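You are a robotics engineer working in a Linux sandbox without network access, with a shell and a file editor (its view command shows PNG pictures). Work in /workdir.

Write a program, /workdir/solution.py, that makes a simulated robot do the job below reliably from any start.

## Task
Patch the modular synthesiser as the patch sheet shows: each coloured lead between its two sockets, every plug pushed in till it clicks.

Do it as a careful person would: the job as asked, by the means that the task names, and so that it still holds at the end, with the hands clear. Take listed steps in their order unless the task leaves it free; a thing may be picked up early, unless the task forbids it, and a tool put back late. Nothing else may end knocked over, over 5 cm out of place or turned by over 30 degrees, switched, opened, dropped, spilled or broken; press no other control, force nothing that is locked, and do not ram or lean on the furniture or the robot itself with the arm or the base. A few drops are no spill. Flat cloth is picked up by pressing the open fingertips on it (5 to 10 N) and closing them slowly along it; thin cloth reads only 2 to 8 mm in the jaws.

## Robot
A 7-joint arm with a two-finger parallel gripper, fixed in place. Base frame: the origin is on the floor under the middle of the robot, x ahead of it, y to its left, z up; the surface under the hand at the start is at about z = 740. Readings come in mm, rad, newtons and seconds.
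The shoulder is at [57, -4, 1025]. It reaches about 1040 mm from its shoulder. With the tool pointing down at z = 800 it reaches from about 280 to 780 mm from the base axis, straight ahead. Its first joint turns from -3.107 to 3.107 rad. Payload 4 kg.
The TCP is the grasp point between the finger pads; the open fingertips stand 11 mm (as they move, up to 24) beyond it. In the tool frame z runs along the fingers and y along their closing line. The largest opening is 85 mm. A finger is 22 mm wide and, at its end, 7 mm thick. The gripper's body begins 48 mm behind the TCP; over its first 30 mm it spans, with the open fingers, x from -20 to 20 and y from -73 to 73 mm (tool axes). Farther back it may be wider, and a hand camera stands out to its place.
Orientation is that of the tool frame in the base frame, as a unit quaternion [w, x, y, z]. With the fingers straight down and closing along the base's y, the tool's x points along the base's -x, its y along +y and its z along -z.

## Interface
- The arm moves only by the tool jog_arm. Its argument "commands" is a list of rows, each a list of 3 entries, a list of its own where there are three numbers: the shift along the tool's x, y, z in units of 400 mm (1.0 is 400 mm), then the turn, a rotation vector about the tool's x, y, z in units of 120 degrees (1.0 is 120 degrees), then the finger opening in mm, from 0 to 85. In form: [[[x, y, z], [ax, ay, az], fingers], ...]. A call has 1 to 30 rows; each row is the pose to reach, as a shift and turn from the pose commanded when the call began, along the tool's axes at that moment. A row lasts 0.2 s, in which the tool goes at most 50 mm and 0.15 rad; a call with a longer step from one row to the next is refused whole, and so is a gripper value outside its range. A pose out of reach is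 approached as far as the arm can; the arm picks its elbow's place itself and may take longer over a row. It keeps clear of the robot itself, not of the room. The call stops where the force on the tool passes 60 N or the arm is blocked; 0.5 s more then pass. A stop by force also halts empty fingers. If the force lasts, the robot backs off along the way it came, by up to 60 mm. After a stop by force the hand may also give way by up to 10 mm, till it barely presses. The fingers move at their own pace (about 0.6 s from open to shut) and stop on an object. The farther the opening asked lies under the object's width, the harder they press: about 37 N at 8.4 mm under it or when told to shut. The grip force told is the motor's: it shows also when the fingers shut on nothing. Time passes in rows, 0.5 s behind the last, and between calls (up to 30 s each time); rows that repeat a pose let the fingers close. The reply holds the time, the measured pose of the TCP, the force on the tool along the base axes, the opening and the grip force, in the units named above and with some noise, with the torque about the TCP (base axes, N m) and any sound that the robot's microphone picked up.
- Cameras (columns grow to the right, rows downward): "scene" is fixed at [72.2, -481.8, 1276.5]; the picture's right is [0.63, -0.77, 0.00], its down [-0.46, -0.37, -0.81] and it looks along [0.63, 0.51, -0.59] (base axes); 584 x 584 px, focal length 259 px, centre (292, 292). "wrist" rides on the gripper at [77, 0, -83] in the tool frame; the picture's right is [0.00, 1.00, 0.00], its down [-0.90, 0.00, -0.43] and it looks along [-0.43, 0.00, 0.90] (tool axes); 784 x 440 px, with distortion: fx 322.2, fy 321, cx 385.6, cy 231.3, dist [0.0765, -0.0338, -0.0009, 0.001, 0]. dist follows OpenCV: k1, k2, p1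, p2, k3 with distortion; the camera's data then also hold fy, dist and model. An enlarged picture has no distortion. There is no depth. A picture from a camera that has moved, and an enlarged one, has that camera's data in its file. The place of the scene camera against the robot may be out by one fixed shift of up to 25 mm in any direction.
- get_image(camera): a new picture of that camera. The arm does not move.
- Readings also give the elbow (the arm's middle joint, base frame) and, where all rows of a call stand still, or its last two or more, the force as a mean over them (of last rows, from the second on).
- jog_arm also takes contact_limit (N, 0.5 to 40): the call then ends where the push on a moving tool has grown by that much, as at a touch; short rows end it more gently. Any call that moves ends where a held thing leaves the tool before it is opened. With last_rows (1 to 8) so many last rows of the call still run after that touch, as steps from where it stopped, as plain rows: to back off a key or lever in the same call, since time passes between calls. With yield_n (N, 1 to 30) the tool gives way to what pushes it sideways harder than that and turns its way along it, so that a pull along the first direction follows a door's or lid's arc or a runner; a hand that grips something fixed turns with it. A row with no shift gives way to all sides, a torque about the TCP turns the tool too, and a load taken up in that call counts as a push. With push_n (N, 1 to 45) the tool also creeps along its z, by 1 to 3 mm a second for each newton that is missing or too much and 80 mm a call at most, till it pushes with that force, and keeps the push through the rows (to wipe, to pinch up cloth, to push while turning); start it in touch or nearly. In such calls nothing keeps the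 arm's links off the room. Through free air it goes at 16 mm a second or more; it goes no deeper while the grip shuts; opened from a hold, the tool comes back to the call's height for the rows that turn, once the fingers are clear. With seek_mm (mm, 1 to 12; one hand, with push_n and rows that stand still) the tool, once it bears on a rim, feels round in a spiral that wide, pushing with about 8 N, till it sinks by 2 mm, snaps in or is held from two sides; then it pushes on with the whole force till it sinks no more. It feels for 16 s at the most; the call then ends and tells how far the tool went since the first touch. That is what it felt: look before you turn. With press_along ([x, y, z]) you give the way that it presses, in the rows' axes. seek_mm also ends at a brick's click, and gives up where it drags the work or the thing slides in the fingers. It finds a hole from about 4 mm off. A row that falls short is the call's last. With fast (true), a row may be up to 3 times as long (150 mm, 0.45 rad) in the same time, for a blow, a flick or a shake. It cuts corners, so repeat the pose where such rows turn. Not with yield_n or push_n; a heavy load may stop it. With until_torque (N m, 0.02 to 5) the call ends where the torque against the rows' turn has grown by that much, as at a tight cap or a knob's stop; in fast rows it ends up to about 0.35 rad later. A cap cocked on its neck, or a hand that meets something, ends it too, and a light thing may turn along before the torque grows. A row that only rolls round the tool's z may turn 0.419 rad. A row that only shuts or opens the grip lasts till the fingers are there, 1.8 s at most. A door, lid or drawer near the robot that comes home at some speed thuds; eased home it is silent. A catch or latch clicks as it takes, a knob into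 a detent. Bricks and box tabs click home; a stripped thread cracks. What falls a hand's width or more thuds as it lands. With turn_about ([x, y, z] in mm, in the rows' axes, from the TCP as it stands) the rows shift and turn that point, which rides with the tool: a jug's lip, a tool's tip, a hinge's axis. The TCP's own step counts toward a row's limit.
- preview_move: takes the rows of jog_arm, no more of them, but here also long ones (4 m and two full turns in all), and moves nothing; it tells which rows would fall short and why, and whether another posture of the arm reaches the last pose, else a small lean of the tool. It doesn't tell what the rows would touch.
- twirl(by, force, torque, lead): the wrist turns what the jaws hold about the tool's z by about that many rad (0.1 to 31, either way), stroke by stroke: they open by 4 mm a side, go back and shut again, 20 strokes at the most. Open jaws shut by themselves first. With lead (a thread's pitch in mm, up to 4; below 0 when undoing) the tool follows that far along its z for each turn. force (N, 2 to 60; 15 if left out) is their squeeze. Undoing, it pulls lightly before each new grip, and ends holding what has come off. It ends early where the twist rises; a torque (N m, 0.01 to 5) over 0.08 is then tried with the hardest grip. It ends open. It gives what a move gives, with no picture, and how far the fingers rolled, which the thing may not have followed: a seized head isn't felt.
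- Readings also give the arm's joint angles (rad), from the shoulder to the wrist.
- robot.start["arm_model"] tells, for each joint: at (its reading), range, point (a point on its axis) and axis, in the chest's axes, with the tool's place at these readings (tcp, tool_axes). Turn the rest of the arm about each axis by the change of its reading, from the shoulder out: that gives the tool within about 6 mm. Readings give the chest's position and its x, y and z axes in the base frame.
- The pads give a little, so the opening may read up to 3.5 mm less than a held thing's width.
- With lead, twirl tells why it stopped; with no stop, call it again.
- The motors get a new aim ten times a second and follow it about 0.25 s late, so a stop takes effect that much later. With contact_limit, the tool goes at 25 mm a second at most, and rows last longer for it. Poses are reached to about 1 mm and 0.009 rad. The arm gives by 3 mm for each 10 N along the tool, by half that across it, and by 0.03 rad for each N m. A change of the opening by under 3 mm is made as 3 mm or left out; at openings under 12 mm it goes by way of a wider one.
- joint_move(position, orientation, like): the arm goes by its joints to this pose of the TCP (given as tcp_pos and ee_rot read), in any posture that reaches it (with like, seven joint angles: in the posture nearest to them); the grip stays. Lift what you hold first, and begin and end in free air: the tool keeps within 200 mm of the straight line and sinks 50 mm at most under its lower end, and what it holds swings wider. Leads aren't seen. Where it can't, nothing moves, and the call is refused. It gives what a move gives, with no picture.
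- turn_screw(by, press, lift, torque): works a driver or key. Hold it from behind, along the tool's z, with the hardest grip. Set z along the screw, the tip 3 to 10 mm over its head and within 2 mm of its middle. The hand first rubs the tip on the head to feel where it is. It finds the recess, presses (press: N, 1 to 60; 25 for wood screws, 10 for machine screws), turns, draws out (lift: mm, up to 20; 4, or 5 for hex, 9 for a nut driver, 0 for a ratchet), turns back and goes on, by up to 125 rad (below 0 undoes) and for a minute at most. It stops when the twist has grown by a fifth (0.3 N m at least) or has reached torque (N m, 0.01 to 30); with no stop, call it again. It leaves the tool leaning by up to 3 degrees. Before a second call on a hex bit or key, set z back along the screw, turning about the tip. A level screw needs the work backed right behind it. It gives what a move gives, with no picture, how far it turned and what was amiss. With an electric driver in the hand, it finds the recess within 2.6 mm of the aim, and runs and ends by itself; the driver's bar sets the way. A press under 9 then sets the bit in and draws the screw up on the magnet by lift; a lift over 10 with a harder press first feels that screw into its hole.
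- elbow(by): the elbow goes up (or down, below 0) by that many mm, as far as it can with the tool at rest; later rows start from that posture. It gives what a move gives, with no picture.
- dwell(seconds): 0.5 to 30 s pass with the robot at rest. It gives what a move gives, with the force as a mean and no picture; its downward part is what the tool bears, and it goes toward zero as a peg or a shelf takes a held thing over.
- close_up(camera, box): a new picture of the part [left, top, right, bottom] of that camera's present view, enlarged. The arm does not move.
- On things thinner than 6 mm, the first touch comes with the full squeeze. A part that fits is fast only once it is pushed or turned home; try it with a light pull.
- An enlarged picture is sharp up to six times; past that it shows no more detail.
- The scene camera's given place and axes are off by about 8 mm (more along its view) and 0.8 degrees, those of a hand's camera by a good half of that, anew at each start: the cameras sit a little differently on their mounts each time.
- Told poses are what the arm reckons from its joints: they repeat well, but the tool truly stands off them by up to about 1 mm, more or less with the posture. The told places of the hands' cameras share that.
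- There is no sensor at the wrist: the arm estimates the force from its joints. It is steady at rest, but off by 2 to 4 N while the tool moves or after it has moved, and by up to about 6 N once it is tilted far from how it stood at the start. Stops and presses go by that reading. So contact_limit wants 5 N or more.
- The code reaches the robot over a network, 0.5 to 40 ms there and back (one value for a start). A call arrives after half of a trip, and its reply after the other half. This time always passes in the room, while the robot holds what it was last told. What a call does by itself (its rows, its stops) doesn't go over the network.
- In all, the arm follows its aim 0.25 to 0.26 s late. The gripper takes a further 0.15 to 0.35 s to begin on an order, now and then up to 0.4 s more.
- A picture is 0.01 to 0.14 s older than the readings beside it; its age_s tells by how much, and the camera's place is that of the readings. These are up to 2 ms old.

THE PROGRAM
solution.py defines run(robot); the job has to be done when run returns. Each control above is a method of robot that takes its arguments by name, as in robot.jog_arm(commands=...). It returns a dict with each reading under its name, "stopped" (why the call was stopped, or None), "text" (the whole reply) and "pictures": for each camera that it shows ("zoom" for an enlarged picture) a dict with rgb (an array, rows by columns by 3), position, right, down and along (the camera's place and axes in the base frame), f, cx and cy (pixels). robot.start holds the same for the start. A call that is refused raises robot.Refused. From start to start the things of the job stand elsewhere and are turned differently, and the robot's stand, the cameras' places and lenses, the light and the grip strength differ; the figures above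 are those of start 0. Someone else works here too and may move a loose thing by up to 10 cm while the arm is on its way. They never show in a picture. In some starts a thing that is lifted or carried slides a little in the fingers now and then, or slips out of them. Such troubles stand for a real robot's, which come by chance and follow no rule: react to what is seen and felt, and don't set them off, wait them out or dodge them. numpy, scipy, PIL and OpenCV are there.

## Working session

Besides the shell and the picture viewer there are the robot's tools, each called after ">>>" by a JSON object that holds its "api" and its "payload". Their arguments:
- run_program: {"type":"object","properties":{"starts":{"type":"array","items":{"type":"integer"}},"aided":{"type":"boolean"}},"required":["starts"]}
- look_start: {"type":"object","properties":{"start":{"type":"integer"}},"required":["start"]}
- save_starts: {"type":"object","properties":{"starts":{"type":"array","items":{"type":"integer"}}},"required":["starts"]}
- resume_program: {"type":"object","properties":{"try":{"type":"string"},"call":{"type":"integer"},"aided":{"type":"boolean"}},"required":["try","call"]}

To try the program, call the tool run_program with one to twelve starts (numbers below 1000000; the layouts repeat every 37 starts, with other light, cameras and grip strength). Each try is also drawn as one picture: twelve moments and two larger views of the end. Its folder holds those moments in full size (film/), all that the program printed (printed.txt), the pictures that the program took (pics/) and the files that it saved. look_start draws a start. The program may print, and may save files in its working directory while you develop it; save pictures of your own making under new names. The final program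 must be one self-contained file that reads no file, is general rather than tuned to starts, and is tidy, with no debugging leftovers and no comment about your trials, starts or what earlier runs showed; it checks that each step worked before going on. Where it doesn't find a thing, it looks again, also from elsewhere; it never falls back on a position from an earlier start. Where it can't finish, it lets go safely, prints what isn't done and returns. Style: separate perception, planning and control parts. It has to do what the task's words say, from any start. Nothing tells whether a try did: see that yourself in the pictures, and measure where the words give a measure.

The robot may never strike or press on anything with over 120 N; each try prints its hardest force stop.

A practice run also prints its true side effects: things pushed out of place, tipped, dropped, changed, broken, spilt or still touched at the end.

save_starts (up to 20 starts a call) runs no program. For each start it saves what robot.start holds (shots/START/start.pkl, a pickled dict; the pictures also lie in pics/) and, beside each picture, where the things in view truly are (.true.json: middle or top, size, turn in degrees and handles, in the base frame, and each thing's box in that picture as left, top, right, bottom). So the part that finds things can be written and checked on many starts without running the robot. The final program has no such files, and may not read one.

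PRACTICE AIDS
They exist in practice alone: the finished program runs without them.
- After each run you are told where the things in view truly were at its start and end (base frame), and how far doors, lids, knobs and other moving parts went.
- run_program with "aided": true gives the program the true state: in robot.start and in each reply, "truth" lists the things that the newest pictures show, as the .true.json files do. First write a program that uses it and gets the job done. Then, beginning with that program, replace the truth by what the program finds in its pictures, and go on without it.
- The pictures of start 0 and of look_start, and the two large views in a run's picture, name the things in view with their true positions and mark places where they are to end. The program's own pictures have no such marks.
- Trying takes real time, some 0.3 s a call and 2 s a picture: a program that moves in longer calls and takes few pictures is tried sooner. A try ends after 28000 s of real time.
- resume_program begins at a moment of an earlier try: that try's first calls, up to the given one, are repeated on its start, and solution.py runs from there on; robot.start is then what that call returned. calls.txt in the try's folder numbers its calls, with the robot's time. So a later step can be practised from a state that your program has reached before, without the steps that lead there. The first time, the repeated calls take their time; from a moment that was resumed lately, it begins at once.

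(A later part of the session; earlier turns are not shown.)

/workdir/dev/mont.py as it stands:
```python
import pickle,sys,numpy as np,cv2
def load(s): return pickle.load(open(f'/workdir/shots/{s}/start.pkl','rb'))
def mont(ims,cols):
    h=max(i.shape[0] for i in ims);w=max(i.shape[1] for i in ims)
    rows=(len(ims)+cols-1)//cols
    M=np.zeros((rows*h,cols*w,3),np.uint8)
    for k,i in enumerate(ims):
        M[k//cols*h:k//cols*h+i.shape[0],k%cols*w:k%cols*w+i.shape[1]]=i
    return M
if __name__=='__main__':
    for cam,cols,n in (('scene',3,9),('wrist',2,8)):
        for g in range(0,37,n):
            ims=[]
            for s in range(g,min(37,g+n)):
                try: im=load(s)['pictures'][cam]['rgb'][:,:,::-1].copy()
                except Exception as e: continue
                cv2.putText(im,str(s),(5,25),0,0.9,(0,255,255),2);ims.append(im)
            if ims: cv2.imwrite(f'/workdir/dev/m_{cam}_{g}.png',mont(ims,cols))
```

```bash
cd /workdir; cat > dev/lay.py <<'E'
import pickle,json,numpy as np
for s in range(37):
    d=pickle.load(open(f'shots/{s}/start.pkl','rb'))
    T={}
    for c in ('scene','wrist'):
        for t in json.load(open(f'shots/{s}/pics/000_{c}.true.json'))['things']:
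            T[(t['name'],tuple(t['centre']))]=t
    sy=[t for t in T.values() if t['name'].startswith('modular')]
    w=d['pictures']['wrist'];sc=d['pictures']['scene']
    print(s,'tcp',d['tcp_pos'],end=' ')
    if sy:
        sy=sy[0];print('syn',sy['centre'],sy['size'],sy['yaw'],'r',round(np.hypot(*sy['centre'][:2])),'az',round(np.degrees(np.arctan2(sy['centre'][1],sy['centre'][0]))),end=' ')
    print(len(T),'f',w['f'],sc['f'],d['chest position'][2], set(t['name'] for t in T.values() if 'synth' not in t['name']))
E
python3 dev/lay.py
```

```text
0 tcp [417.2, 95.3, 1110.9] syn [720.0, 38.0, 804.0] [460.0, 167.0, 128.0] -81.0 r 721 az 3 16 f 322.2 259.2 1024.8 set()
1 tcp [-53.6, 372.4, 1130.4] 15 f 322.2 195.7 1024.9 set()
2 tcp [300.0, 348.5, 1093.2] syn [487.0, 500.0, 804.0] [460.0, 167.0, 128.0] -52.0 r 698 az 46 16 f 322.2 303.6 1024.8 set()
3 tcp [176.5, 331.8, 1121.0] 15 f 322.2 221.3 1024.9 set()
4 tcp [46.1, 373.3, 1137.9] 15 f 322.2 268.6 1025.0 set()
5 tcp [386.8, 315.8, 1056.9] syn [621.0, 133.0, 804.0] [460.0, 167.0, 128.0] -88.0 r 635 az 12 16 f 322.2 221.6 1024.9 set()
6 tcp [413.9, 254.2, 1085.9] syn [345.0, 464.0, 804.0] [460.0, 167.0, 128.0] -42.0 r 578 az 53 12 f 322.2 285.6 1024.8 set()
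7 tcp [338.3, 164.7, 1141.8] 15 f 322.2 195.7 1024.7 set()
8 tcp [213.7, 407.7, 1064.2] syn [486.0, 474.0, 804.0] [460.0, 167.0, 128.0] -60.0 r 679 az 44 16 f 322.2 286.6 1024.8 set()
9 tcp [253.4, 339.1, 1047.8] syn [470.0, 443.0, 804.0] [460.0, 167.0, 128.0] -47.0 r 646 az 43 16 f 322.2 264.8 1024.9 set()
10 tcp [444.7, -115.3, 1114.5] syn [464.0, -395.0, 804.0] [460.0, 167.0, 128.0] -132.0 r 609 az -40 16 f 322.2 195.7 1024.7 set()
11 tcp [325.9, 283.4, 1109.1] syn [376.0, 513.0, 804.0] [460.0, 167.0, 128.0] -51.0 r 636 az 54 16 f 322.2 294.5 1024.9 set()
12 tcp [216.1, 308.0, 1117.9] 15 f 322.2 240.9 1024.9 set()
13 tcp [430.0, -332.6, 1076.4] syn [529.0, -55.0, 804.0] [460.0, 167.0, 128.0] -99.0 r 532 az -6 16 f 322.2 220.6 1024.7 set()
14 tcp [480.2, 255.2, 1068.4] syn [330.0, 484.0, 804.0] [460.0, 167.0, 128.0] -43.0 r 586 az 56 16 f 322.2 239.3 1024.7 set()
15 tcp [176.4, 332.4, 1152.0] 14 f 322.2 241.1 1024.7 set()
16 tcp [221.5, 389.0, 1080.5] syn [371.0, 528.0, 804.0] [460.0, 167.0, 128.0] -55.0 r 645 az 55 16 f 322.2 238.3 1024.9 set()
17 tcp [459.5, -28.2, 1075.4] syn [687.0, 80.0, 804.0] [460.0, 167.0, 128.0] -72.0 r 692 az 7 16 f 322.2 256.9 1024.8 set()
18 tcp [426.2, -173.0, 1098.7] syn [520.0, -55.0, 804.0] [460.0, 167.0, 128.0] -98.0 r 523 az -6 15 f 322.2 219.9 1024.7 set()
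19 tcp [373.6, 44.8, 1140.0] 15 f 322.2 269.5 1024.5 set()
20 tcp [435.8, 145.3, 1067.6] syn [561.0, 147.0, 804.0] [460.0, 167.0, 128.0] -102.0 r 580 az 15 16 f 322.2 229.7 1024.8 set()
21 tcp [362.1, -235.8, 1143.5] 15 f 322.2 277.9 1024.7 set()
22 tcp [387.6, 247.1, 1152.6] syn [478.0, 400.0, 804.0] [460.0, 167.0, 128.0] -41.0 r 623 az 40 16 f 322.2 228.9 1024.8 set()
23 tcp [369.5, 71.2, 1130.8] 15 f 322.2 219.9 1024.8 set()
24 tcp [341.6, 243.8, 1113.5] syn [504.0, 128.0, 804.0] [460.0, 167.0, 128.0] -80.0 r 520 az 14 16 f 322.2 291.9 1024.6 set()
25 tcp [397.8, -230.7, 1099.5] 15 f 322.2 232.0 1024.8 set()
26 tcp [346.2, 282.4, 1114.2] syn [584.0, 451.0, 804.0] [460.0, 167.0, 128.0] -44.0 r 738 az 38 15 f 322.2 253.2 1024.8 set()
27 tcp [326.1, 323.3, 1063.6] syn [464.0, 445.0, 804.0] [460.0, 167.0, 128.0] -28.0 r 643 az 44 14 f 322.2 220.5 1024.8 set()
28 tcp [455.1, 66.6, 1064.6] syn [426.0, 385.0, 804.0] [460.0, 167.0, 128.0] -46.0 r 574 az 42 16 f 322.2 279.5 1024.8 set()
29 tcp [246.9, 283.7, 1115.7] 15 f 322.2 221.5 1024.9 set()
30 tcp [457.9, -215.1, 1056.9] syn [579.0, -4.0, 804.0] [460.0, 167.0, 128.0] -100.0 r 579 az 0 16 f 322.2 222.0 1024.8 set()
31 tcp [422.1, -182.4, 1101.7] syn [583.0, 36.0, 804.0] [460.0, 167.0, 128.0] -95.0 r 584 az 4 16 f 322.2 265.2 1024.9 set()
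32 tcp [-2.7, 376.4, 1084.2] 15 f 322.2 229.8 1025.0 set()
33 tcp [376.6, -1.0, 1154.1] syn [538.0, 103.0, 804.0] [460.0, 167.0, 128.0] -92.0 r 548 az 11 16 f 322.2 223.6 1024.6 set()
34 tcp [431.0, 160.4, 1078.9] 12 f 322.2 224.0 1024.7 set()
35 tcp [337.7, 165.9, 1129.3] syn [499.0, -10.0, 804.0] [460.0, 167.0, 128.0] -97.0 r 499 az -1 16 f 322.2 247.5 1024.9 set()
36 tcp [45.9, 373.7, 1090.0] 15 f 322.2 227.1 1024.9 set()
```

```bash
cd /workdir; cat > dev/base.py <<'E'
import numpy as np, cv2, pickle, math
from scipy.spatial.transform import Rotation as Rot
def q2R(q): return Rot.from_quat([q[1],q[2],q[3],q[0]]).as_matrix()
def R2q(R):
    x,y,z,w=Rot.from_matrix(R).as_quat(); return [float(w),float(x),float(y),float(z)]
def unit(v): v=np.asarray(v,float); return v/np.linalg.norm(v)
def toolR(az,tilt):
    """camera looks toward azimuth az; fingers lean toward az by tilt (deg)"""
    a=np.radians(az);t=np.radians(tilt)
    h=np.array([np.cos(a),np.sin(a),0]);z=np.sin(t)*h+np.cos(t)*np.array([0,0,-1.])
    y=np.array([-np.sin(a),np.cos(a),0]);return np.c_[np.cross(y,z),y,z]
class Arm:
    def __init__(s,robot):
        s.r=robot;s.last=robot.start;s.g=min(85,robot.start['width']);s.log=[]
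    @property
    def p(s): return np.array(s.last['tcp_pos'])
    @property
    def R(s): return q2R(s.last['ee_rot'])
    def go(s,p,R,g=None,step=45,**kw):
        if g is not None: s.g=g
        for _ in range(6):
            p0,R0=s.p,s.R
            d=R0.T@(np.asarray(p)-p0);rv=Rot.from_matrix(R0.T@R).as_rotvec()
            n=max(1,int(np.ceil(max(np.linalg.norm(d)/step,np.linalg.norm(rv)/0.14))))
            rows=[[list(d*k/n/400),list(rv*k/n/np.radians(120)),s.g] for k in range(1,min(n,30)+1)]
            s.last=s.r.jog_arm(commands=rows,**kw)
            if n<=30 or s.last['stopped']: break
        return s.last
    def shot(s,name,cam='wrist',box=None):
        r=s.r.get_image(camera=cam) if box is None else s.r.close_up(camera=cam,box=box)
        s.log.append((name,r));return r
    def save(s): pickle.dump(s.log,open('log.pkl','wb'))
E
cat > dev/ex1.py <<'E'
import time
def run(robot):
    A=Arm(robot)
    c=np.array([720,38,740.]);az=9
    u=np.array([np.cos(np.radians(-81)),np.sin(np.radians(-81)),0]);v=np.array([np.cos(np.radians(9)),np.sin(np.radians(9)),0]);Z=np.array([0,0,1.])
    t0=time.time()
    r=A.go(c-v*250+Z*250,toolR(az,20));print(r['text'],list(r.keys()),list(r.get('pictures',{}).keys()),time.time()-t0)
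    r=A.shot('a');print(r['text'],time.time()-t0)
    r=A.shot('az',box=[200,100,584,316]);print(r['text'],{k:(v if k!='rgb' else v.shape) for k,v in r['pictures']['zoom'].items()},list(r['pictures']))
    r=A.shot('sheet',box=[192,216,592,440])
    for k,(du,dv,dz,a,t) in enumerate([(-150,-170,160,0,25),(0,-170,160,0,25),(150,-170,160,0,25),(250,-150,200,45,20),(-250,-150,200,-45,20),(0,-60,250,0,-15),(0,-150,300,0,35)]):
        r=A.go(c+u*du+v*dv+Z*dz,toolR(az+a,t));print(r['text'])
        A.shot('v%d'%k)
        A.shot('z%d'%k,box=[250,130,530,290])
    for k,a in enumerate((0,-40,-90,-135)):
        r=A.go([330,-230,1080],toolR(a,0),g=[85,15,30,0][k]);print(r['text'])
        r=A.shot('s%d'%k,cam='scene')
        P=r['pictures']['scene'];d=A.p+[0,0,110]-P['position'];x=P['cx']+P['f']*(d@P['right'])/(d@P['along']);y=P['cy']+P['f']*(d@P['down'])/(d@P['along'])
        A.shot('sz%d'%k,cam='scene',box=[int(x-110),int(y-110),int(x+110),int(y+110)])
        A.shot('w%d'%k)
    print(time.time()-t0)
    A.save()
E
cat dev/base.py dev/ex1.py > solution.py
```

```text
(no output)
```

>>> {"api": "run_program", "payload": {"starts": [0], "aided": true}}

```text
start 0: the program ran to its end; ended at 25 s after 41 calls; force stops 0; side effects: none; picture: runs/004_start0/film.png
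truly, at the start (base frame, mm): red synthesiser lead middle [598.0, -284.0, 743.0]; red synthesiser plug middle [524.0, -198.0, 747.0], turned -127.0 degrees; red synthesiser plug middle [496.0, -235.0, 747.0], turned -127.0 degrees; yellow synthesiser lead middle [696.0, 436.0, 743.0]; yellow synthesiser plug middle [569.0, 484.0, 747.0], turned -101.0 degrees; yellow synthesiser plug middle [561.0, 439.0, 747.0], turned -101.0 degrees; blue synthesiser lead middle [522.0, 169.0, 743.0]; blue synthesiser plug middle [478.0, 57.0, 747.0], turned -10.0 degrees; blue synthesiser plug middle [523.0, 48.0, 747.0], turned -10.0 degrees; green synthesiser lead middle [626.0, 171.0, 743.0]; green synthesiser plug middle [519.0, 227.0, 747.0], turned -106.0 degrees; green synthesiser plug middle [506.0, 183.0, 747.0], turned -107.0 degrees; purple synthesiser lead middle [736.0, -297.0, 743.0]; purple synthesiser plug middle [623.0, -338.0, 747.0], turned -59.0 degrees; purple synthesiser plug middle [646.0, -378.0, 747.0], turned -59.0 degrees; modular synthesiser middle [720.0, 38.0, 804.0], turned -81.0 degrees
truly, at the end (base frame, mm): red synthesiser lead middle [598.0, -284.0, 743.0]; red synthesiser plug middle [524.0, -198.0, 747.0], turned -127.0 degrees; red synthesiser plug middle [496.0, -235.0, 747.0], turned -127.0 degrees; yellow synthesiser lead middle [696.0, 436.0, 743.0]; yellow synthesiser plug middle [569.0, 484.0, 747.0], turned -101.0 degrees; yellow synthesiser plug middle [561.0, 439.0, 747.0], turned -101.0 degrees; blue synthesiser lead middle [522.0, 169.0, 743.0]; blue synthesiser plug middle [478.0, 57.0, 747.0], turned -10.0 degrees; blue synthesiser plug middle [523.0, 48.0, 747.0], turned -10.0 degrees; green synthesiser lead middle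 [626.0, 171.0, 743.0]; green synthesiser plug middle [519.0, 227.0, 747.0], turned -106.0 degrees; green synthesiser plug middle [506.0, 183.0, 747.0], turned -107.0 degrees; purple synthesiser lead middle [736.0, -297.0, 743.0]; purple synthesiser plug middle [623.0, -338.0, 747.0], turned -59.0 degrees; purple synthesiser plug middle [646.0, -378.0, 747.0], turned -59.0 degrees
: [-0.058, 1.127, -0.981, 0.344, 0.859, 2.056, 3.039]
elbow: [436.9, -30.1, 1209.9]
out of reach, approached as far as the arm can: row 8 (row 8: joint 6, 7 at its end (1 is at the shoulder); short by 5.0 mm and 0.017 rad)
joints allow a turn about the tool's z of: [6.283, 0.0]
chest position: [-0.1, -0.1, 1024.8]
chest axes: [[1.0, 0.0, 0.0], [0.0, 1.0, 0.0], [0.0, 0.0, 1.0]]
t: 17.9
tcp_pos: [571.5, 13.9, 1039.9]
ee_rot: [0.302, -0.076, 0.95, 0.023]
ft_force: [-0.6, -0.7, -0.8]
moment: [-0.17, -0.18, -0.03]
width: 85.1
finger_force: 0.1
joint angles: [-1.058, 0.496, -1.433, 1.897, 0.892, 0.674, 2.524]
elbow: [146.0, -175.1, 1398.0]
joints allow a turn about the tool's z of: [6.283, -0.698]
chest position: [-0.1, -0.1, 1024.8]
chest axes: [[1.0, 0.0, 0.0], [0.0, 1.0, 0.0], [0.0, 0.0, 1.0]]
t: 20.0
tcp_pos: [330.7, -230.6, 1081.1]
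ee_rot: [0.001, 0.0, 1.0, 0.003]
ft_force: [2.2, -1.6, -1.5]
moment: [0.3, 0.5, -0.04]
width: 85.1
finger_force: 0.0
joint angles: [-1.641, 0.768, -1.857, 1.602, 0.738, 1.744, 2.981]
elbow: [25.9, -286.1, 1332.0]
joints allow a turn about the tool's z of: [6.283, -0.349]
chest position: [-0.1, -0.1, 1024.8]
chest axes: [[1.0, 0.0, 0.0], [0.0, 1.0, 0.0], [0.0, 0.0, 1.0]]
t: 21.6
tcp_pos: [330.1, -230.0, 1080.0]
ee_rot: [-0.003, 0.343, 0.939, -0.005]
ft_force: [1.5, 0.0, -1.0]
moment: [-0.05, 0.24, 0.02]
width: 15.2
finger_force: 0.1
joint angles: [-1.693, 0.606, -1.686, 1.606, 0.609, 1.616, 2.45]
elbow: [18.9, -231.1, 1374.1]
joints allow a turn about the tool's z of: [6.109, -1.047]
chest position: [-0.1, -0.1, 1024.8]
chest axes: [[1.0, 0.0, 0.0], [0.0, 1.0, 0.0], [0.0, 0.0, 1.0]]
t: 23.6
tcp_pos: [330.3, -230.2, 1080.1]
ee_rot: [-0.001, 0.706, 0.708, 0.001]
ft_force: [0.7, -1.4, 0.2]
moment: [0.06, 0.25, -0.05]
width: 30.0
finger_force: 0.1
joint angles: [-1.719, 0.417, -1.45, 1.606, 0.412, 1.492, 1.819]
elbow: [25.1, -161.0, 1412.2]
joints allow a turn about the tool's z of: [5.236, -1.92]
chest position: [-0.2, -0.1, 1024.8]
chest axes: [[1.0, 0.0, 0.0001], [0.0, 1.0, 0.0], [-0.0001, 0.0, 1.0]]
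t: 25.3
tcp_pos: [329.9, -229.1, 1080.1]
ee_rot: [-0.001, 0.924, 0.383, 0.001]
ft_force: [1.8, 0.0, -0.9]
moment: [-0.13, 0.43, -0.02]
width: 0.0
finger_force: 29.5
joint angles: [-1.642, 0.278, -1.199, 1.609, 0.258, 1.435, 1.206]
elbow: [42.8, -109.0, 1431.0]
joints allow a turn about the tool's z of: [4.538, -2.618]
chest position: [-0.1, -0.1, 1024.8]
chest axes: [[1.0, 0.0, 0.0], [0.0, 1.0, 0.0], [0.0, 0.0, 1.0]]
27.46597385406494
```

```bash
cd /workdir; ls runs/004_start0 runs/004_start0/pics; head -c 2500 runs/004_start0/printed.txt; grep -n "out of reach" runs/004_start0/printed.txt; head -5 runs/004_start0/calls.txt
```

```text
runs/004_start0:
calls.txt
film
film.png
log.pkl
pics
printed.txt
solution.py

runs/004_start0/pics:
000_scene.json
000_scene.png
000_wrist.json
000_wrist.png
002_wrist.json
002_wrist.png
003_zoom.json
003_zoom.png
004_zoom.json
004_zoom.png
006_wrist.json
006_wrist.png
007_zoom.json
007_zoom.png
010_wrist.json
010_wrist.png
011_zoom.json
011_zoom.png
013_wrist.json
013_wrist.png
014_zoom.json
014_zoom.png
016_wrist.json
016_wrist.png
017_zoom.json
017_zoom.png
020_wrist.json
020_wrist.png
021_zoom.json
021_zoom.png
023_wrist.json
023_wrist.png
024_zoom.json
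024_zoom.png
027_wrist.json
027_wrist.png
028_zoom.json
028_zoom.png
030_scene.json
030_scene.png
031_zoom.json
031_zoom.png
032_wrist.json
032_wrist.png
034_scene.json
034_scene.png
035_zoom.json
035_zoom.png
036_wrist.json
036_wrist.png
038_scene.json
038_scene.png
039_zoom.json
039_zoom.png
040_wrist.json
040_wrist.png
042_scene.json
042_scene.png
043_zoom.json
043_zoom.png
044_wrist.json
044_wrist.png
t: 1.4
tcp_pos: [472.8, -0.9, 989.4]
ee_rot: [0.173, -0.077, 0.982, 0.014]
ft_force: [-0.7, -0.6, -0.8]
moment: [-0.12, -0.12, -0.05]
width: 85.1
finger_force: 0.0
joint angles: [-1.157, 0.49, -1.511, 1.993, 0.714, 0.859, 2.632]
elbow: [126.9, -181.0, 1398.9]
joints allow a turn about the tool's z of: [6.283, -0.873]
chest position: [-0.1, -0.1, 1024.8]
chest axes: [[1.0, 0.0, 0.0], [0.0, 1.0, 0.0], [0.0, 0.0, 1.0]] ['stopped', 'text', 't', 'tcp_pos', 'ee_rot', 'ft_force', 'moment', 'width', 'finger_force', 'joint angles', 'elbow', "joints allow a turn about the tool's z of", 'chest position', 'chest axes', 'truth', 'pictures'] [] 0.6531541347503662
taken 1.3569672107696533
2.06 times; it has an f, cx and cy of its own {'position': array([ 373.7,  -17.6, 1042.1]), 'right': array([-0.157 ,  0.9876,  0.0024]), 'down': array([0.6928, 0.1084, 0.7129]), 'along': array([ 0.7038,  0.1135, -0.7012]), 'f': 665.2, 'cx': 380.0, 'cy': 268.6, 'age_s': 0.027, 'rgb': (443, 784, 3)} ['zoom']
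t: 3.7
tcp_pos: [528.4, 158.4, 900.7]
ee_rot: [0.217, -0.076, 0.973, 0.016]
ft_force: [-1.4, 0.3, -0.7]
moment: [-0.37, -0.07, -0.14]
width: 85.1
finger_force: 0.0
joint angles: [-0.26, 0.56, -0.911, 2.009, 1.15, 0.628, 1.895]
elbow: [270.0, -64.1, 1383.8]
joints allow a turn about the tool's z of: [6.283, -1.222]
chest position: [-0.1, -0.1, 1024.8]
chest axes: [[1.0, 0.0, 0.0], [0.0, 1.0, 0.0], [0.0, 0.0, 1.0]]
t: 5.8
tcp_pos: [552.7, 12.9, 900.1]
ee_rot: [0.216, -0.076, 0.973, 0.015]
ft_force: [-0.1, 0.2, -0.2]
moment: [-0.42, -0.07, 0.07]
width: 85.1
finger_force: 0.0
joint angles: [-0.733, 0.613, -1.031, 2.016, 1.093, 0.557, 2.313]
elbow: [231.0, -165.0, 1372.0]
joints allow a turn about the tool's z of: [6.283, -0.873]
chest position: [-0.1, -0.1, 1024.8]
chest axes: [[1.0, 0.0, 0.0], [0.0, 1.0, 0.0], [0.0, 0.0, 1.0]]
t: 7.1
tcp_pos: [575.8, -137.4, 897.8]
ee_rot: [0.214, -0.077, 0.974, 0.019]
ft_force: [-0.7, -0.6, -0.7]
moment: [-0.27, 0.0, 0.19]
width: 85.1
finger_force: 0.1
joint angles: [-1.093, 0.808, -1.159, 1.838, 0.99, 0.674, 2.812]
elbow: [190.1, -271.1, 1320.1]
joints allow a turn about the tool's z of: [6.283, -0.349]
chest position: [-0.1, -0.1, 1024.8]
chest axes: [[1.0, 0.0, 0.0], [0.0, 1.0, 0.0], [0.0, 0.0, 1.0]]
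t: 8.8
tcp_pos: [589.3, -172.9, 914.6]
ee_rot: [0.197, -0.218, 0.955, 0.044]
ft_force: [-0.7, 0.8, -2.0]
moment: [-0.31, -0.18, -0.09]
width: 85.1
finger_force: 0.1
joint angles: [-1.138, 1.391, -1.864, 1.618, 1.405, 1.443, 3.058]
elbow: [221.1, -380.0, 60:out of reach, approached as far as the arm can: row 3 (row 3: joint 7 at its end (1 is at the shoulder); short by 13.0 mm and 0.105 rad)
85:out of reach, approached as far as the arm can: row 8 (row 8: joint 6, 7 at its end (1 is at the shoulder); short by 5.0 mm and 0.017 rad)
1 1.4 s jog_arm
2 1.4 s get_image
3 1.4 s close_up
4 1.4 s close_up
5 3.7 s jog_arm
```

```bash
cd /workdir; cat > dev/show.py <<'E'
import sys,cv2,glob
sys.path.insert(0,'/workdir/dev')
from mont import mont
# show.py out cols scale files...
out,cols,sc=sys.argv[1],int(sys.argv[2]),float(sys.argv[3])
ims=[]
for f in sys.argv[4:]:
    im=cv2.imread(f)
    if sc!=1: im=cv2.resize(im,None,fx=sc,fy=sc,interpolation=cv2.INTER_AREA if sc<1 else cv2.INTER_CUBIC)
    cv2.putText(im,f.split('/')[-1][:-4],(5,18),0,0.55,(0,255,255),1);ims.append(im)
cv2.imwrite(out,mont(ims,cols))
E
P=runs/004_start0/pics; python3 dev/show.py dev/o.png 2 1 $P/002_wrist.png $P/003_zoom.png $P/004_zoom.png $P/006_wrist.png $P/007_zoom.png $P/010_wrist.png $P/016_wrist.png $P/023_wrist.png;  python3 dev/show.py dev/o2.png 2 1 $P/031_zoom.png $P/035_zoom.png $P/039_zoom.png $P/043_zoom.png $P/036_wrist.png $P/044_wrist.png
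```

```text
(no output)
```

View /workdir/dev/o.png

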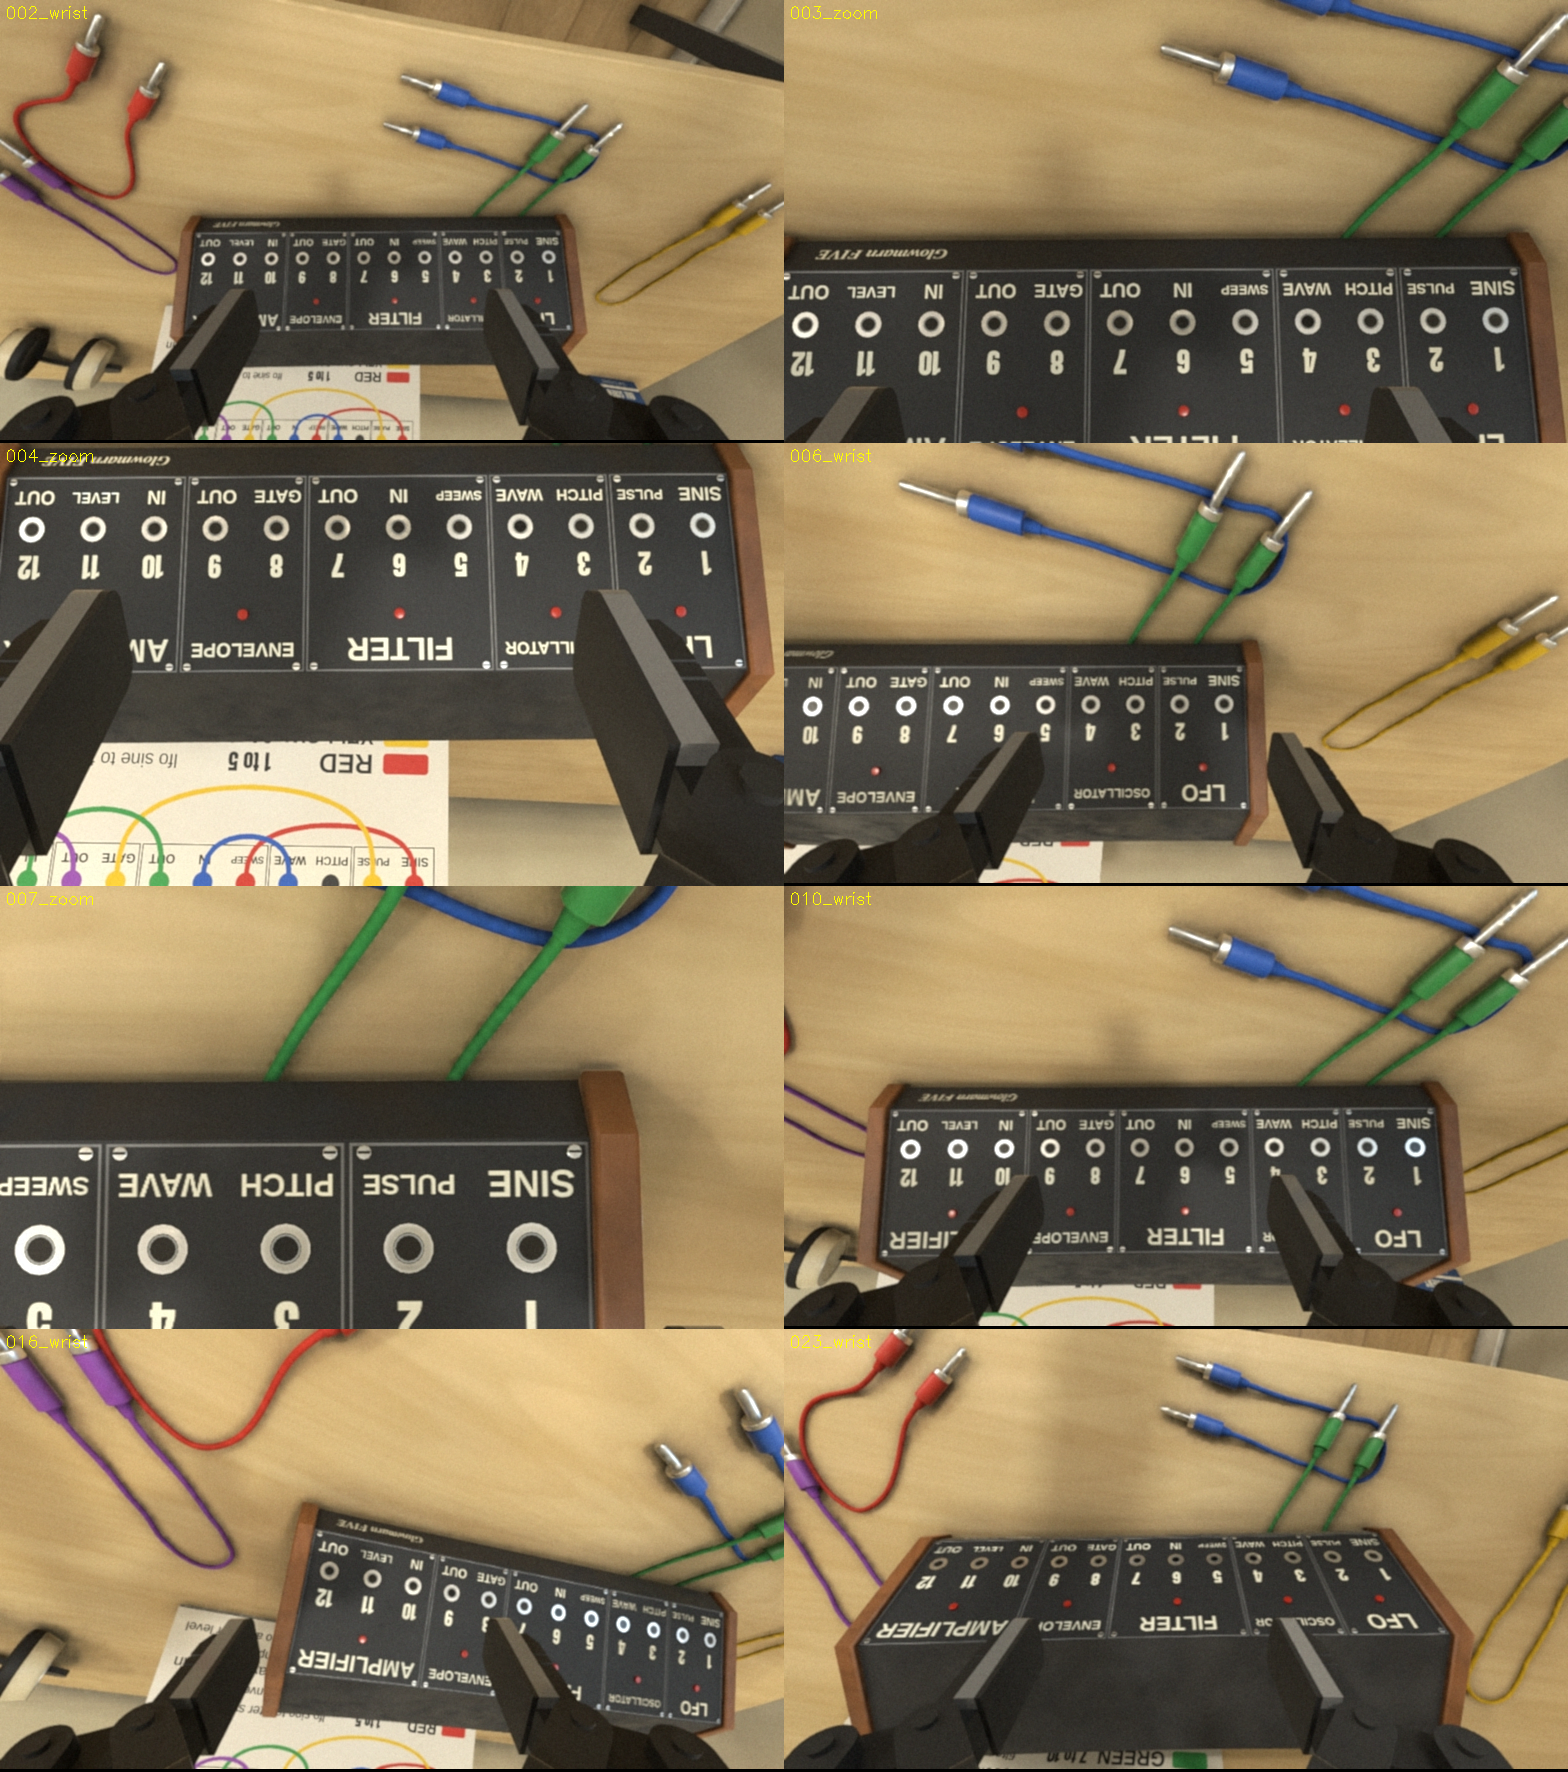

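View /workdir/dev/o2.png

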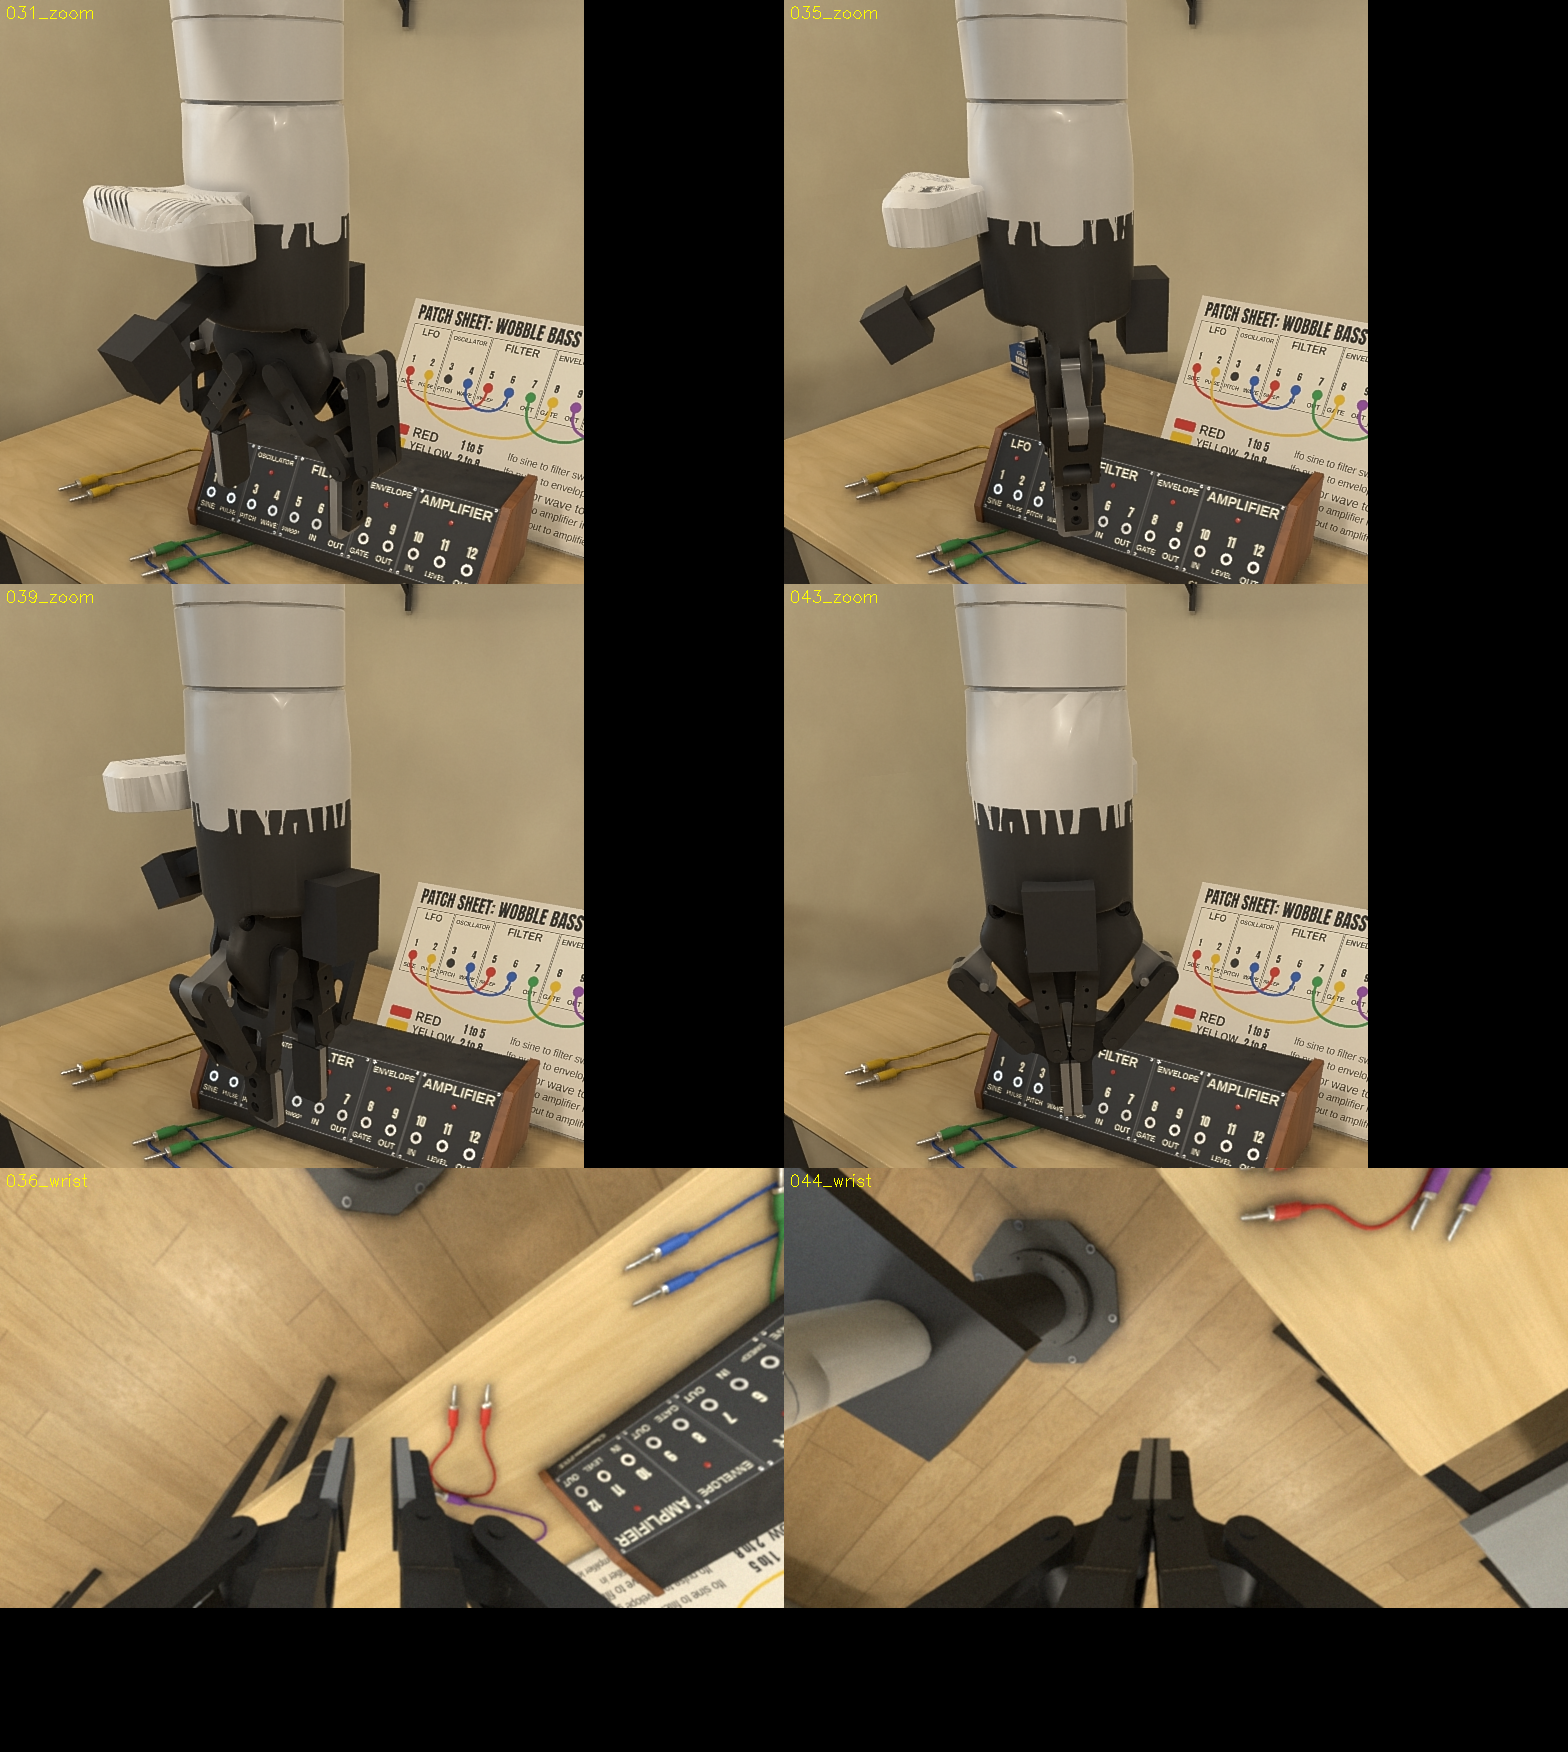

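```bash
cd /workdir; cat > dev/geo.py <<'E'
import numpy as np,cv2,pickle,sys
sys.path.insert(0,'/workdir/dev')
from base import *
class Cam:
    def __init__(s,P):
        s.rgb=P['rgb'];s.c=np.array(P['position'],float)
        M=np.c_[P['right'],P['down'],P['along']];U,_,Vt=np.linalg.svd(M);s.R=U@Vt
        s.K=np.array([[P['f'],0,P['cx']],[0,P.get('fy',P['f']),P['cy']],[0,0,1.]])
        s.dist=np.array(P.get('dist',np.zeros(5)),float)
    def proj(s,X):
        X=np.asarray(X,float);Y=(X-s.c)@s.R;x=Y[...,0]/Y[...,2];y=Y[...,1]/Y[...,2]
        k1,k2,p1,p2,k3=s.dist;r2=x*x+y*y;k=1+r2*(k1+r2*(k2+r2*k3))
        xd=x*k+2*p1*x*y+p2*(r2+2*x*x);yd=y*k+p1*(r2+2*y*y)+2*p2*x*y
        return np.stack([s.K[0,0]*xd+s.K[0,2],s.K[1,1]*yd+s.K[1,2]],-1)
    def ray(s,uv):
        uv=np.asarray(uv,float);n=cv2.undistortPoints(uv.reshape(-1,1,2),s.K,s.dist).reshape(-1,2)
        d=np.c_[n,np.ones(len(n))]@s.R.T;d/=np.linalg.norm(d,axis=1)[:,None];return d.reshape(uv.shape[:-1]+(3,))
def tri(cams,uvs):
    A=np.zeros((3,3));b=np.zeros(3)
    for c,uv in zip(cams,uvs):
        d=c.ray(uv);M=np.eye(3)-np.outer(d,d);A+=M;b+=M@c.c
    return np.linalg.solve(A,b)
def pic(r): return list(r['pictures'].values())[0]
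E
cat > dev/t.py <<'E'
from geo import *
L=dict(pickle.load(open('../runs/004_start0/log.pkl','rb')))
C={k:Cam(pic(r)) for k,r in L.items()}
u=np.array([np.cos(np.radians(-81)),np.sin(np.radians(-81)),0]);v=np.array([np.cos(np.radians(9)),np.sin(np.radians(9)),0]);F=np.c_[u,v,[0,0,1]]
cs=[C['v1'],C['v5'],C['a']]
for n,uv in dict(s1=[(631,261),(589,227),(549,257)],s12=[(126,263),(156,235),(208,259)],led=[(401,325),(393,272),(394,301)]).items():
    X=tri(cs,uv);print(n,X.round(1),((X-[720,38,740])@F).round(1),[(c.proj(X)-w).round(1) for c,w in zip(cs,uv)])
for k in ('a','v1','v5','v6','w2','z1','az'):
    r=L[k];c=C[k]
    print(k,list(r.keys()) if k=='a' else '')
    if 'tcp_pos' in r:
        R=q2R(r['ee_rot']);print(R.T@(c.c-r['tcp_pos']),(R.T@c.R).round(4).tolist())
print({k:v for k,v in pic(L['z1']).items() if k!='rgb'},pic(L['z1'])['rgb'].shape)
E
cd dev; python3 t.py
```

```text
s1 [630.5 214.4 798. ] [-188.2  -60.8   58. ] [array([-1.3,  0.6]), array([ 1.6, -0.2]), array([-0.4, -0.6])]
s12 [ 693.4 -171.4  798.7] [202.6 -59.   58.7] [array([-1.2,  0.2]), array([-1.3,  0.3]), array([ 1.6, -0.6])]
led [684.5  43.3 840.8] [-10.8 -34.2 100.8] [array([-1.8,  1. ]), array([0.4, 0.2]), array([ 1. , -0.8])]
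a ['stopped', 'text', 'taken', 'truth', 'pictures']
v1 
v5 
v6 
w2 
z1 
az 
{'position': array([449.1,  -3.6, 943.4]), 'right': array([-0.1543,  0.988 , -0.0027]), 'down': array([0.628 , 0.1001, 0.7717]), 'along': array([ 0.7628,  0.1174, -0.636 ]), 'f': 895.0, 'cx': 380.7, 'cy': 280.1, 'age_s': 0.043} (443, 784, 3)
```

```bash
cd /workdir/dev; cat > t.py <<'E'
from geo import *
from scipy.optimize import least_squares
import copy
L=dict(pickle.load(open('../runs/004_start0/log.pkl','rb')))
C={k:Cam(pic(r)) for k,r in L.items()}
def fix(c,d):
    c=copy.copy(c);c.c=c.c+c.R@d[:3];c.R=c.R@Rot.from_rotvec(d[3:6]).as_matrix();return c
def frame(x):
    R=Rot.from_euler('z',x[3]).as_matrix()@Rot.from_euler('x',x[4]).as_matrix();return x[:3],R
def rect(c,o,R,a,b,ppm):
    A,B=np.meshgrid(np.arange(a[0],a[1]+1e-6,1/ppm),np.arange(b[1],b[0]-1e-6,-1/ppm))
    uv=c.proj(o+A[...,None]*R[:,0]+B[...,None]*R[:,1]).astype(np.float32)
    return cv2.remap(c.rgb,uv[...,0],uv[...,1],cv2.INTER_CUBIC),uv
x=np.array([662,21.5,798.3,np.radians(-81),np.radians(59),35.5,0,0,0,0,0,0.])
ppm=6
yy,xx=np.mgrid[-9*ppm:9*ppm+1,-9*ppm:9*ppm+1]/ppm;rr=np.hypot(xx,yy)
T=cv2.GaussianBlur(((rr>3.6)&(rr<7)).astype(np.float32),(0,0),3)
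TL=cv2.GaussianBlur((rr<2.8).astype(np.float32),(0,0),3)[24:-24,24:-24]
leds=np.array([-5,-3,-0.5,2,4.5]);lb=50
keys=['a','az','sheet']+['v%d'%k for k in range(7)]+['z%d'%k for k in range(7)]
for it in range(3):
    o,R=frame(x);obs=[]
    for k in keys:
        c=fix(C[k],x[6:])
        for i in range(17):
            a,b=((i-5.5)*x[5],0) if i<12 else (leds[i-12]*x[5],lb)
            im,uv=rect(c,o,R,(a-15,a+15),(b-15,b+15),ppm)
            if uv.min()<0 or uv[...,0].max()>783 or uv[...,1].max()>439: continue
            f=im.astype(np.float32);g=f.mean(2) if i<12 else f[...,0]-f[...,1]
            t=T if i<12 else TL
            m=cv2.matchTemplate(g,t,cv2.TM_CCOEFF_NORMED);_,s,_,(px,py)=cv2.minMaxLoc(m)
            if s<0.85 or min(px,py)<1 or max(px,py)>m.shape[0]-2: continue
            dx=(m[py,px-1]-m[py,px+1])/(2*(m[py,px-1]-2*m[py,px]+m[py,px+1]));dy=(m[py-1,px]-m[py+1,px])/(2*(m[py-1,px]-2*m[py,px]+m[py+1,px]))
            h=t.shape[0]//2
            X=o+(a-15+(px+dx+h)/ppm)*R[:,0]+(b+15-(py+dy+h)/ppm)*R[:,1]
            obs.append((k,i,c.proj(X),s))
    def res(z):
        o,R=frame(z);cs={k:fix(C[k],z[6:12]) for k in keys};out=[]
        for k,i,uv,s in obs:
            a,b=((i-5.5)*z[5],0) if i<12 else (leds[i-12]*z[5],z[12])
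            out.append((cs[k].proj(o+a*R[:,0]+b*R[:,1])-uv)*322/cs[k].K[0,0])
        return np.ravel(out)
    r=least_squares(res,np.r_[x,lb],loss='soft_l1',f_scale=0.3,x_scale='jac');x=r.x[:12];lb=r.x[12]
    print(len(obs),x[:3].round(2),np.degrees(x[3:5]).round(2),x[5].round(3),x[6:9].round(2),np.degrees(x[9:]).round(2),lb,np.std(r.fun))
e=r.fun.reshape(-1,2)
for k in keys:
    m=[j for j,ob in enumerate(obs) if ob[0]==k]
    if m: print(k,len(m),e[m].mean(0).round(2),e[m].std(0).round(2))
o,R=frame(x)
ims=[rect(fix(C[k],x[6:]),o,R,(-240,240),(-60,100),3)[0] for k in ('sheet','v6')]
cv2.imwrite('o.png',np.vstack(ims)[:,:,::-1]);np.save('cal0.npy',x)
E
python3 t.py
```

```text
175 [659.35  27.07 798.3 ] [-80.75  56.76] 36.095 [ 3.29  1.11 -5.62] [0.44 0.44 0.08] 49.85772081194349 0.4789783880511004
179 [659.36  27.04 798.31] [-80.75  56.75] 36.094 [ 3.25  1.1  -5.62] [0.43 0.44 0.08] 49.84465174344961 0.4738407984293888
179 [659.36  27.04 798.3 ] [-80.75  56.75] 36.094 [ 3.25  1.1  -5.62] [0.43 0.44 0.08] 49.8442390667758 0.4740410912097519
a 16 [ 0.49 -0.04] [0.08 0.08]
az 14 [ 0.08 -0.  ] [0.07 0.07]
sheet 16 [ 0.12 -0.07] [0.1  0.07]
v0 13 [-0.57 -0.14] [0.6  0.04]
v1 16 [-0.88 -0.21] [0.38 0.11]
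v2 14 [-0.44  0.41] [0.48 0.13]
v3 17 [0.25 0.03] [0.16 0.31]
v4 10 [ 0.11 -0.12] [0.14 0.06]
v5 17 [1.02 0.13] [0.17 0.3 ]
v6 17 [-0.48  0.3 ] [0.28 0.34]
z0 4 [-0.35 -0.28] [0.05 0.03]
z1 5 [-0.83 -0.03] [0.05 0.05]
z2 5 [-0.07  0.31] [0.09 0.05]
z3 4 [0.16 0.05] [0.05 0.05]
z4 2 [ 0.02 -0.2 ] [0.02 0.01]
z5 9 [ 0.68 -0.04] [0.13 0.16]
```

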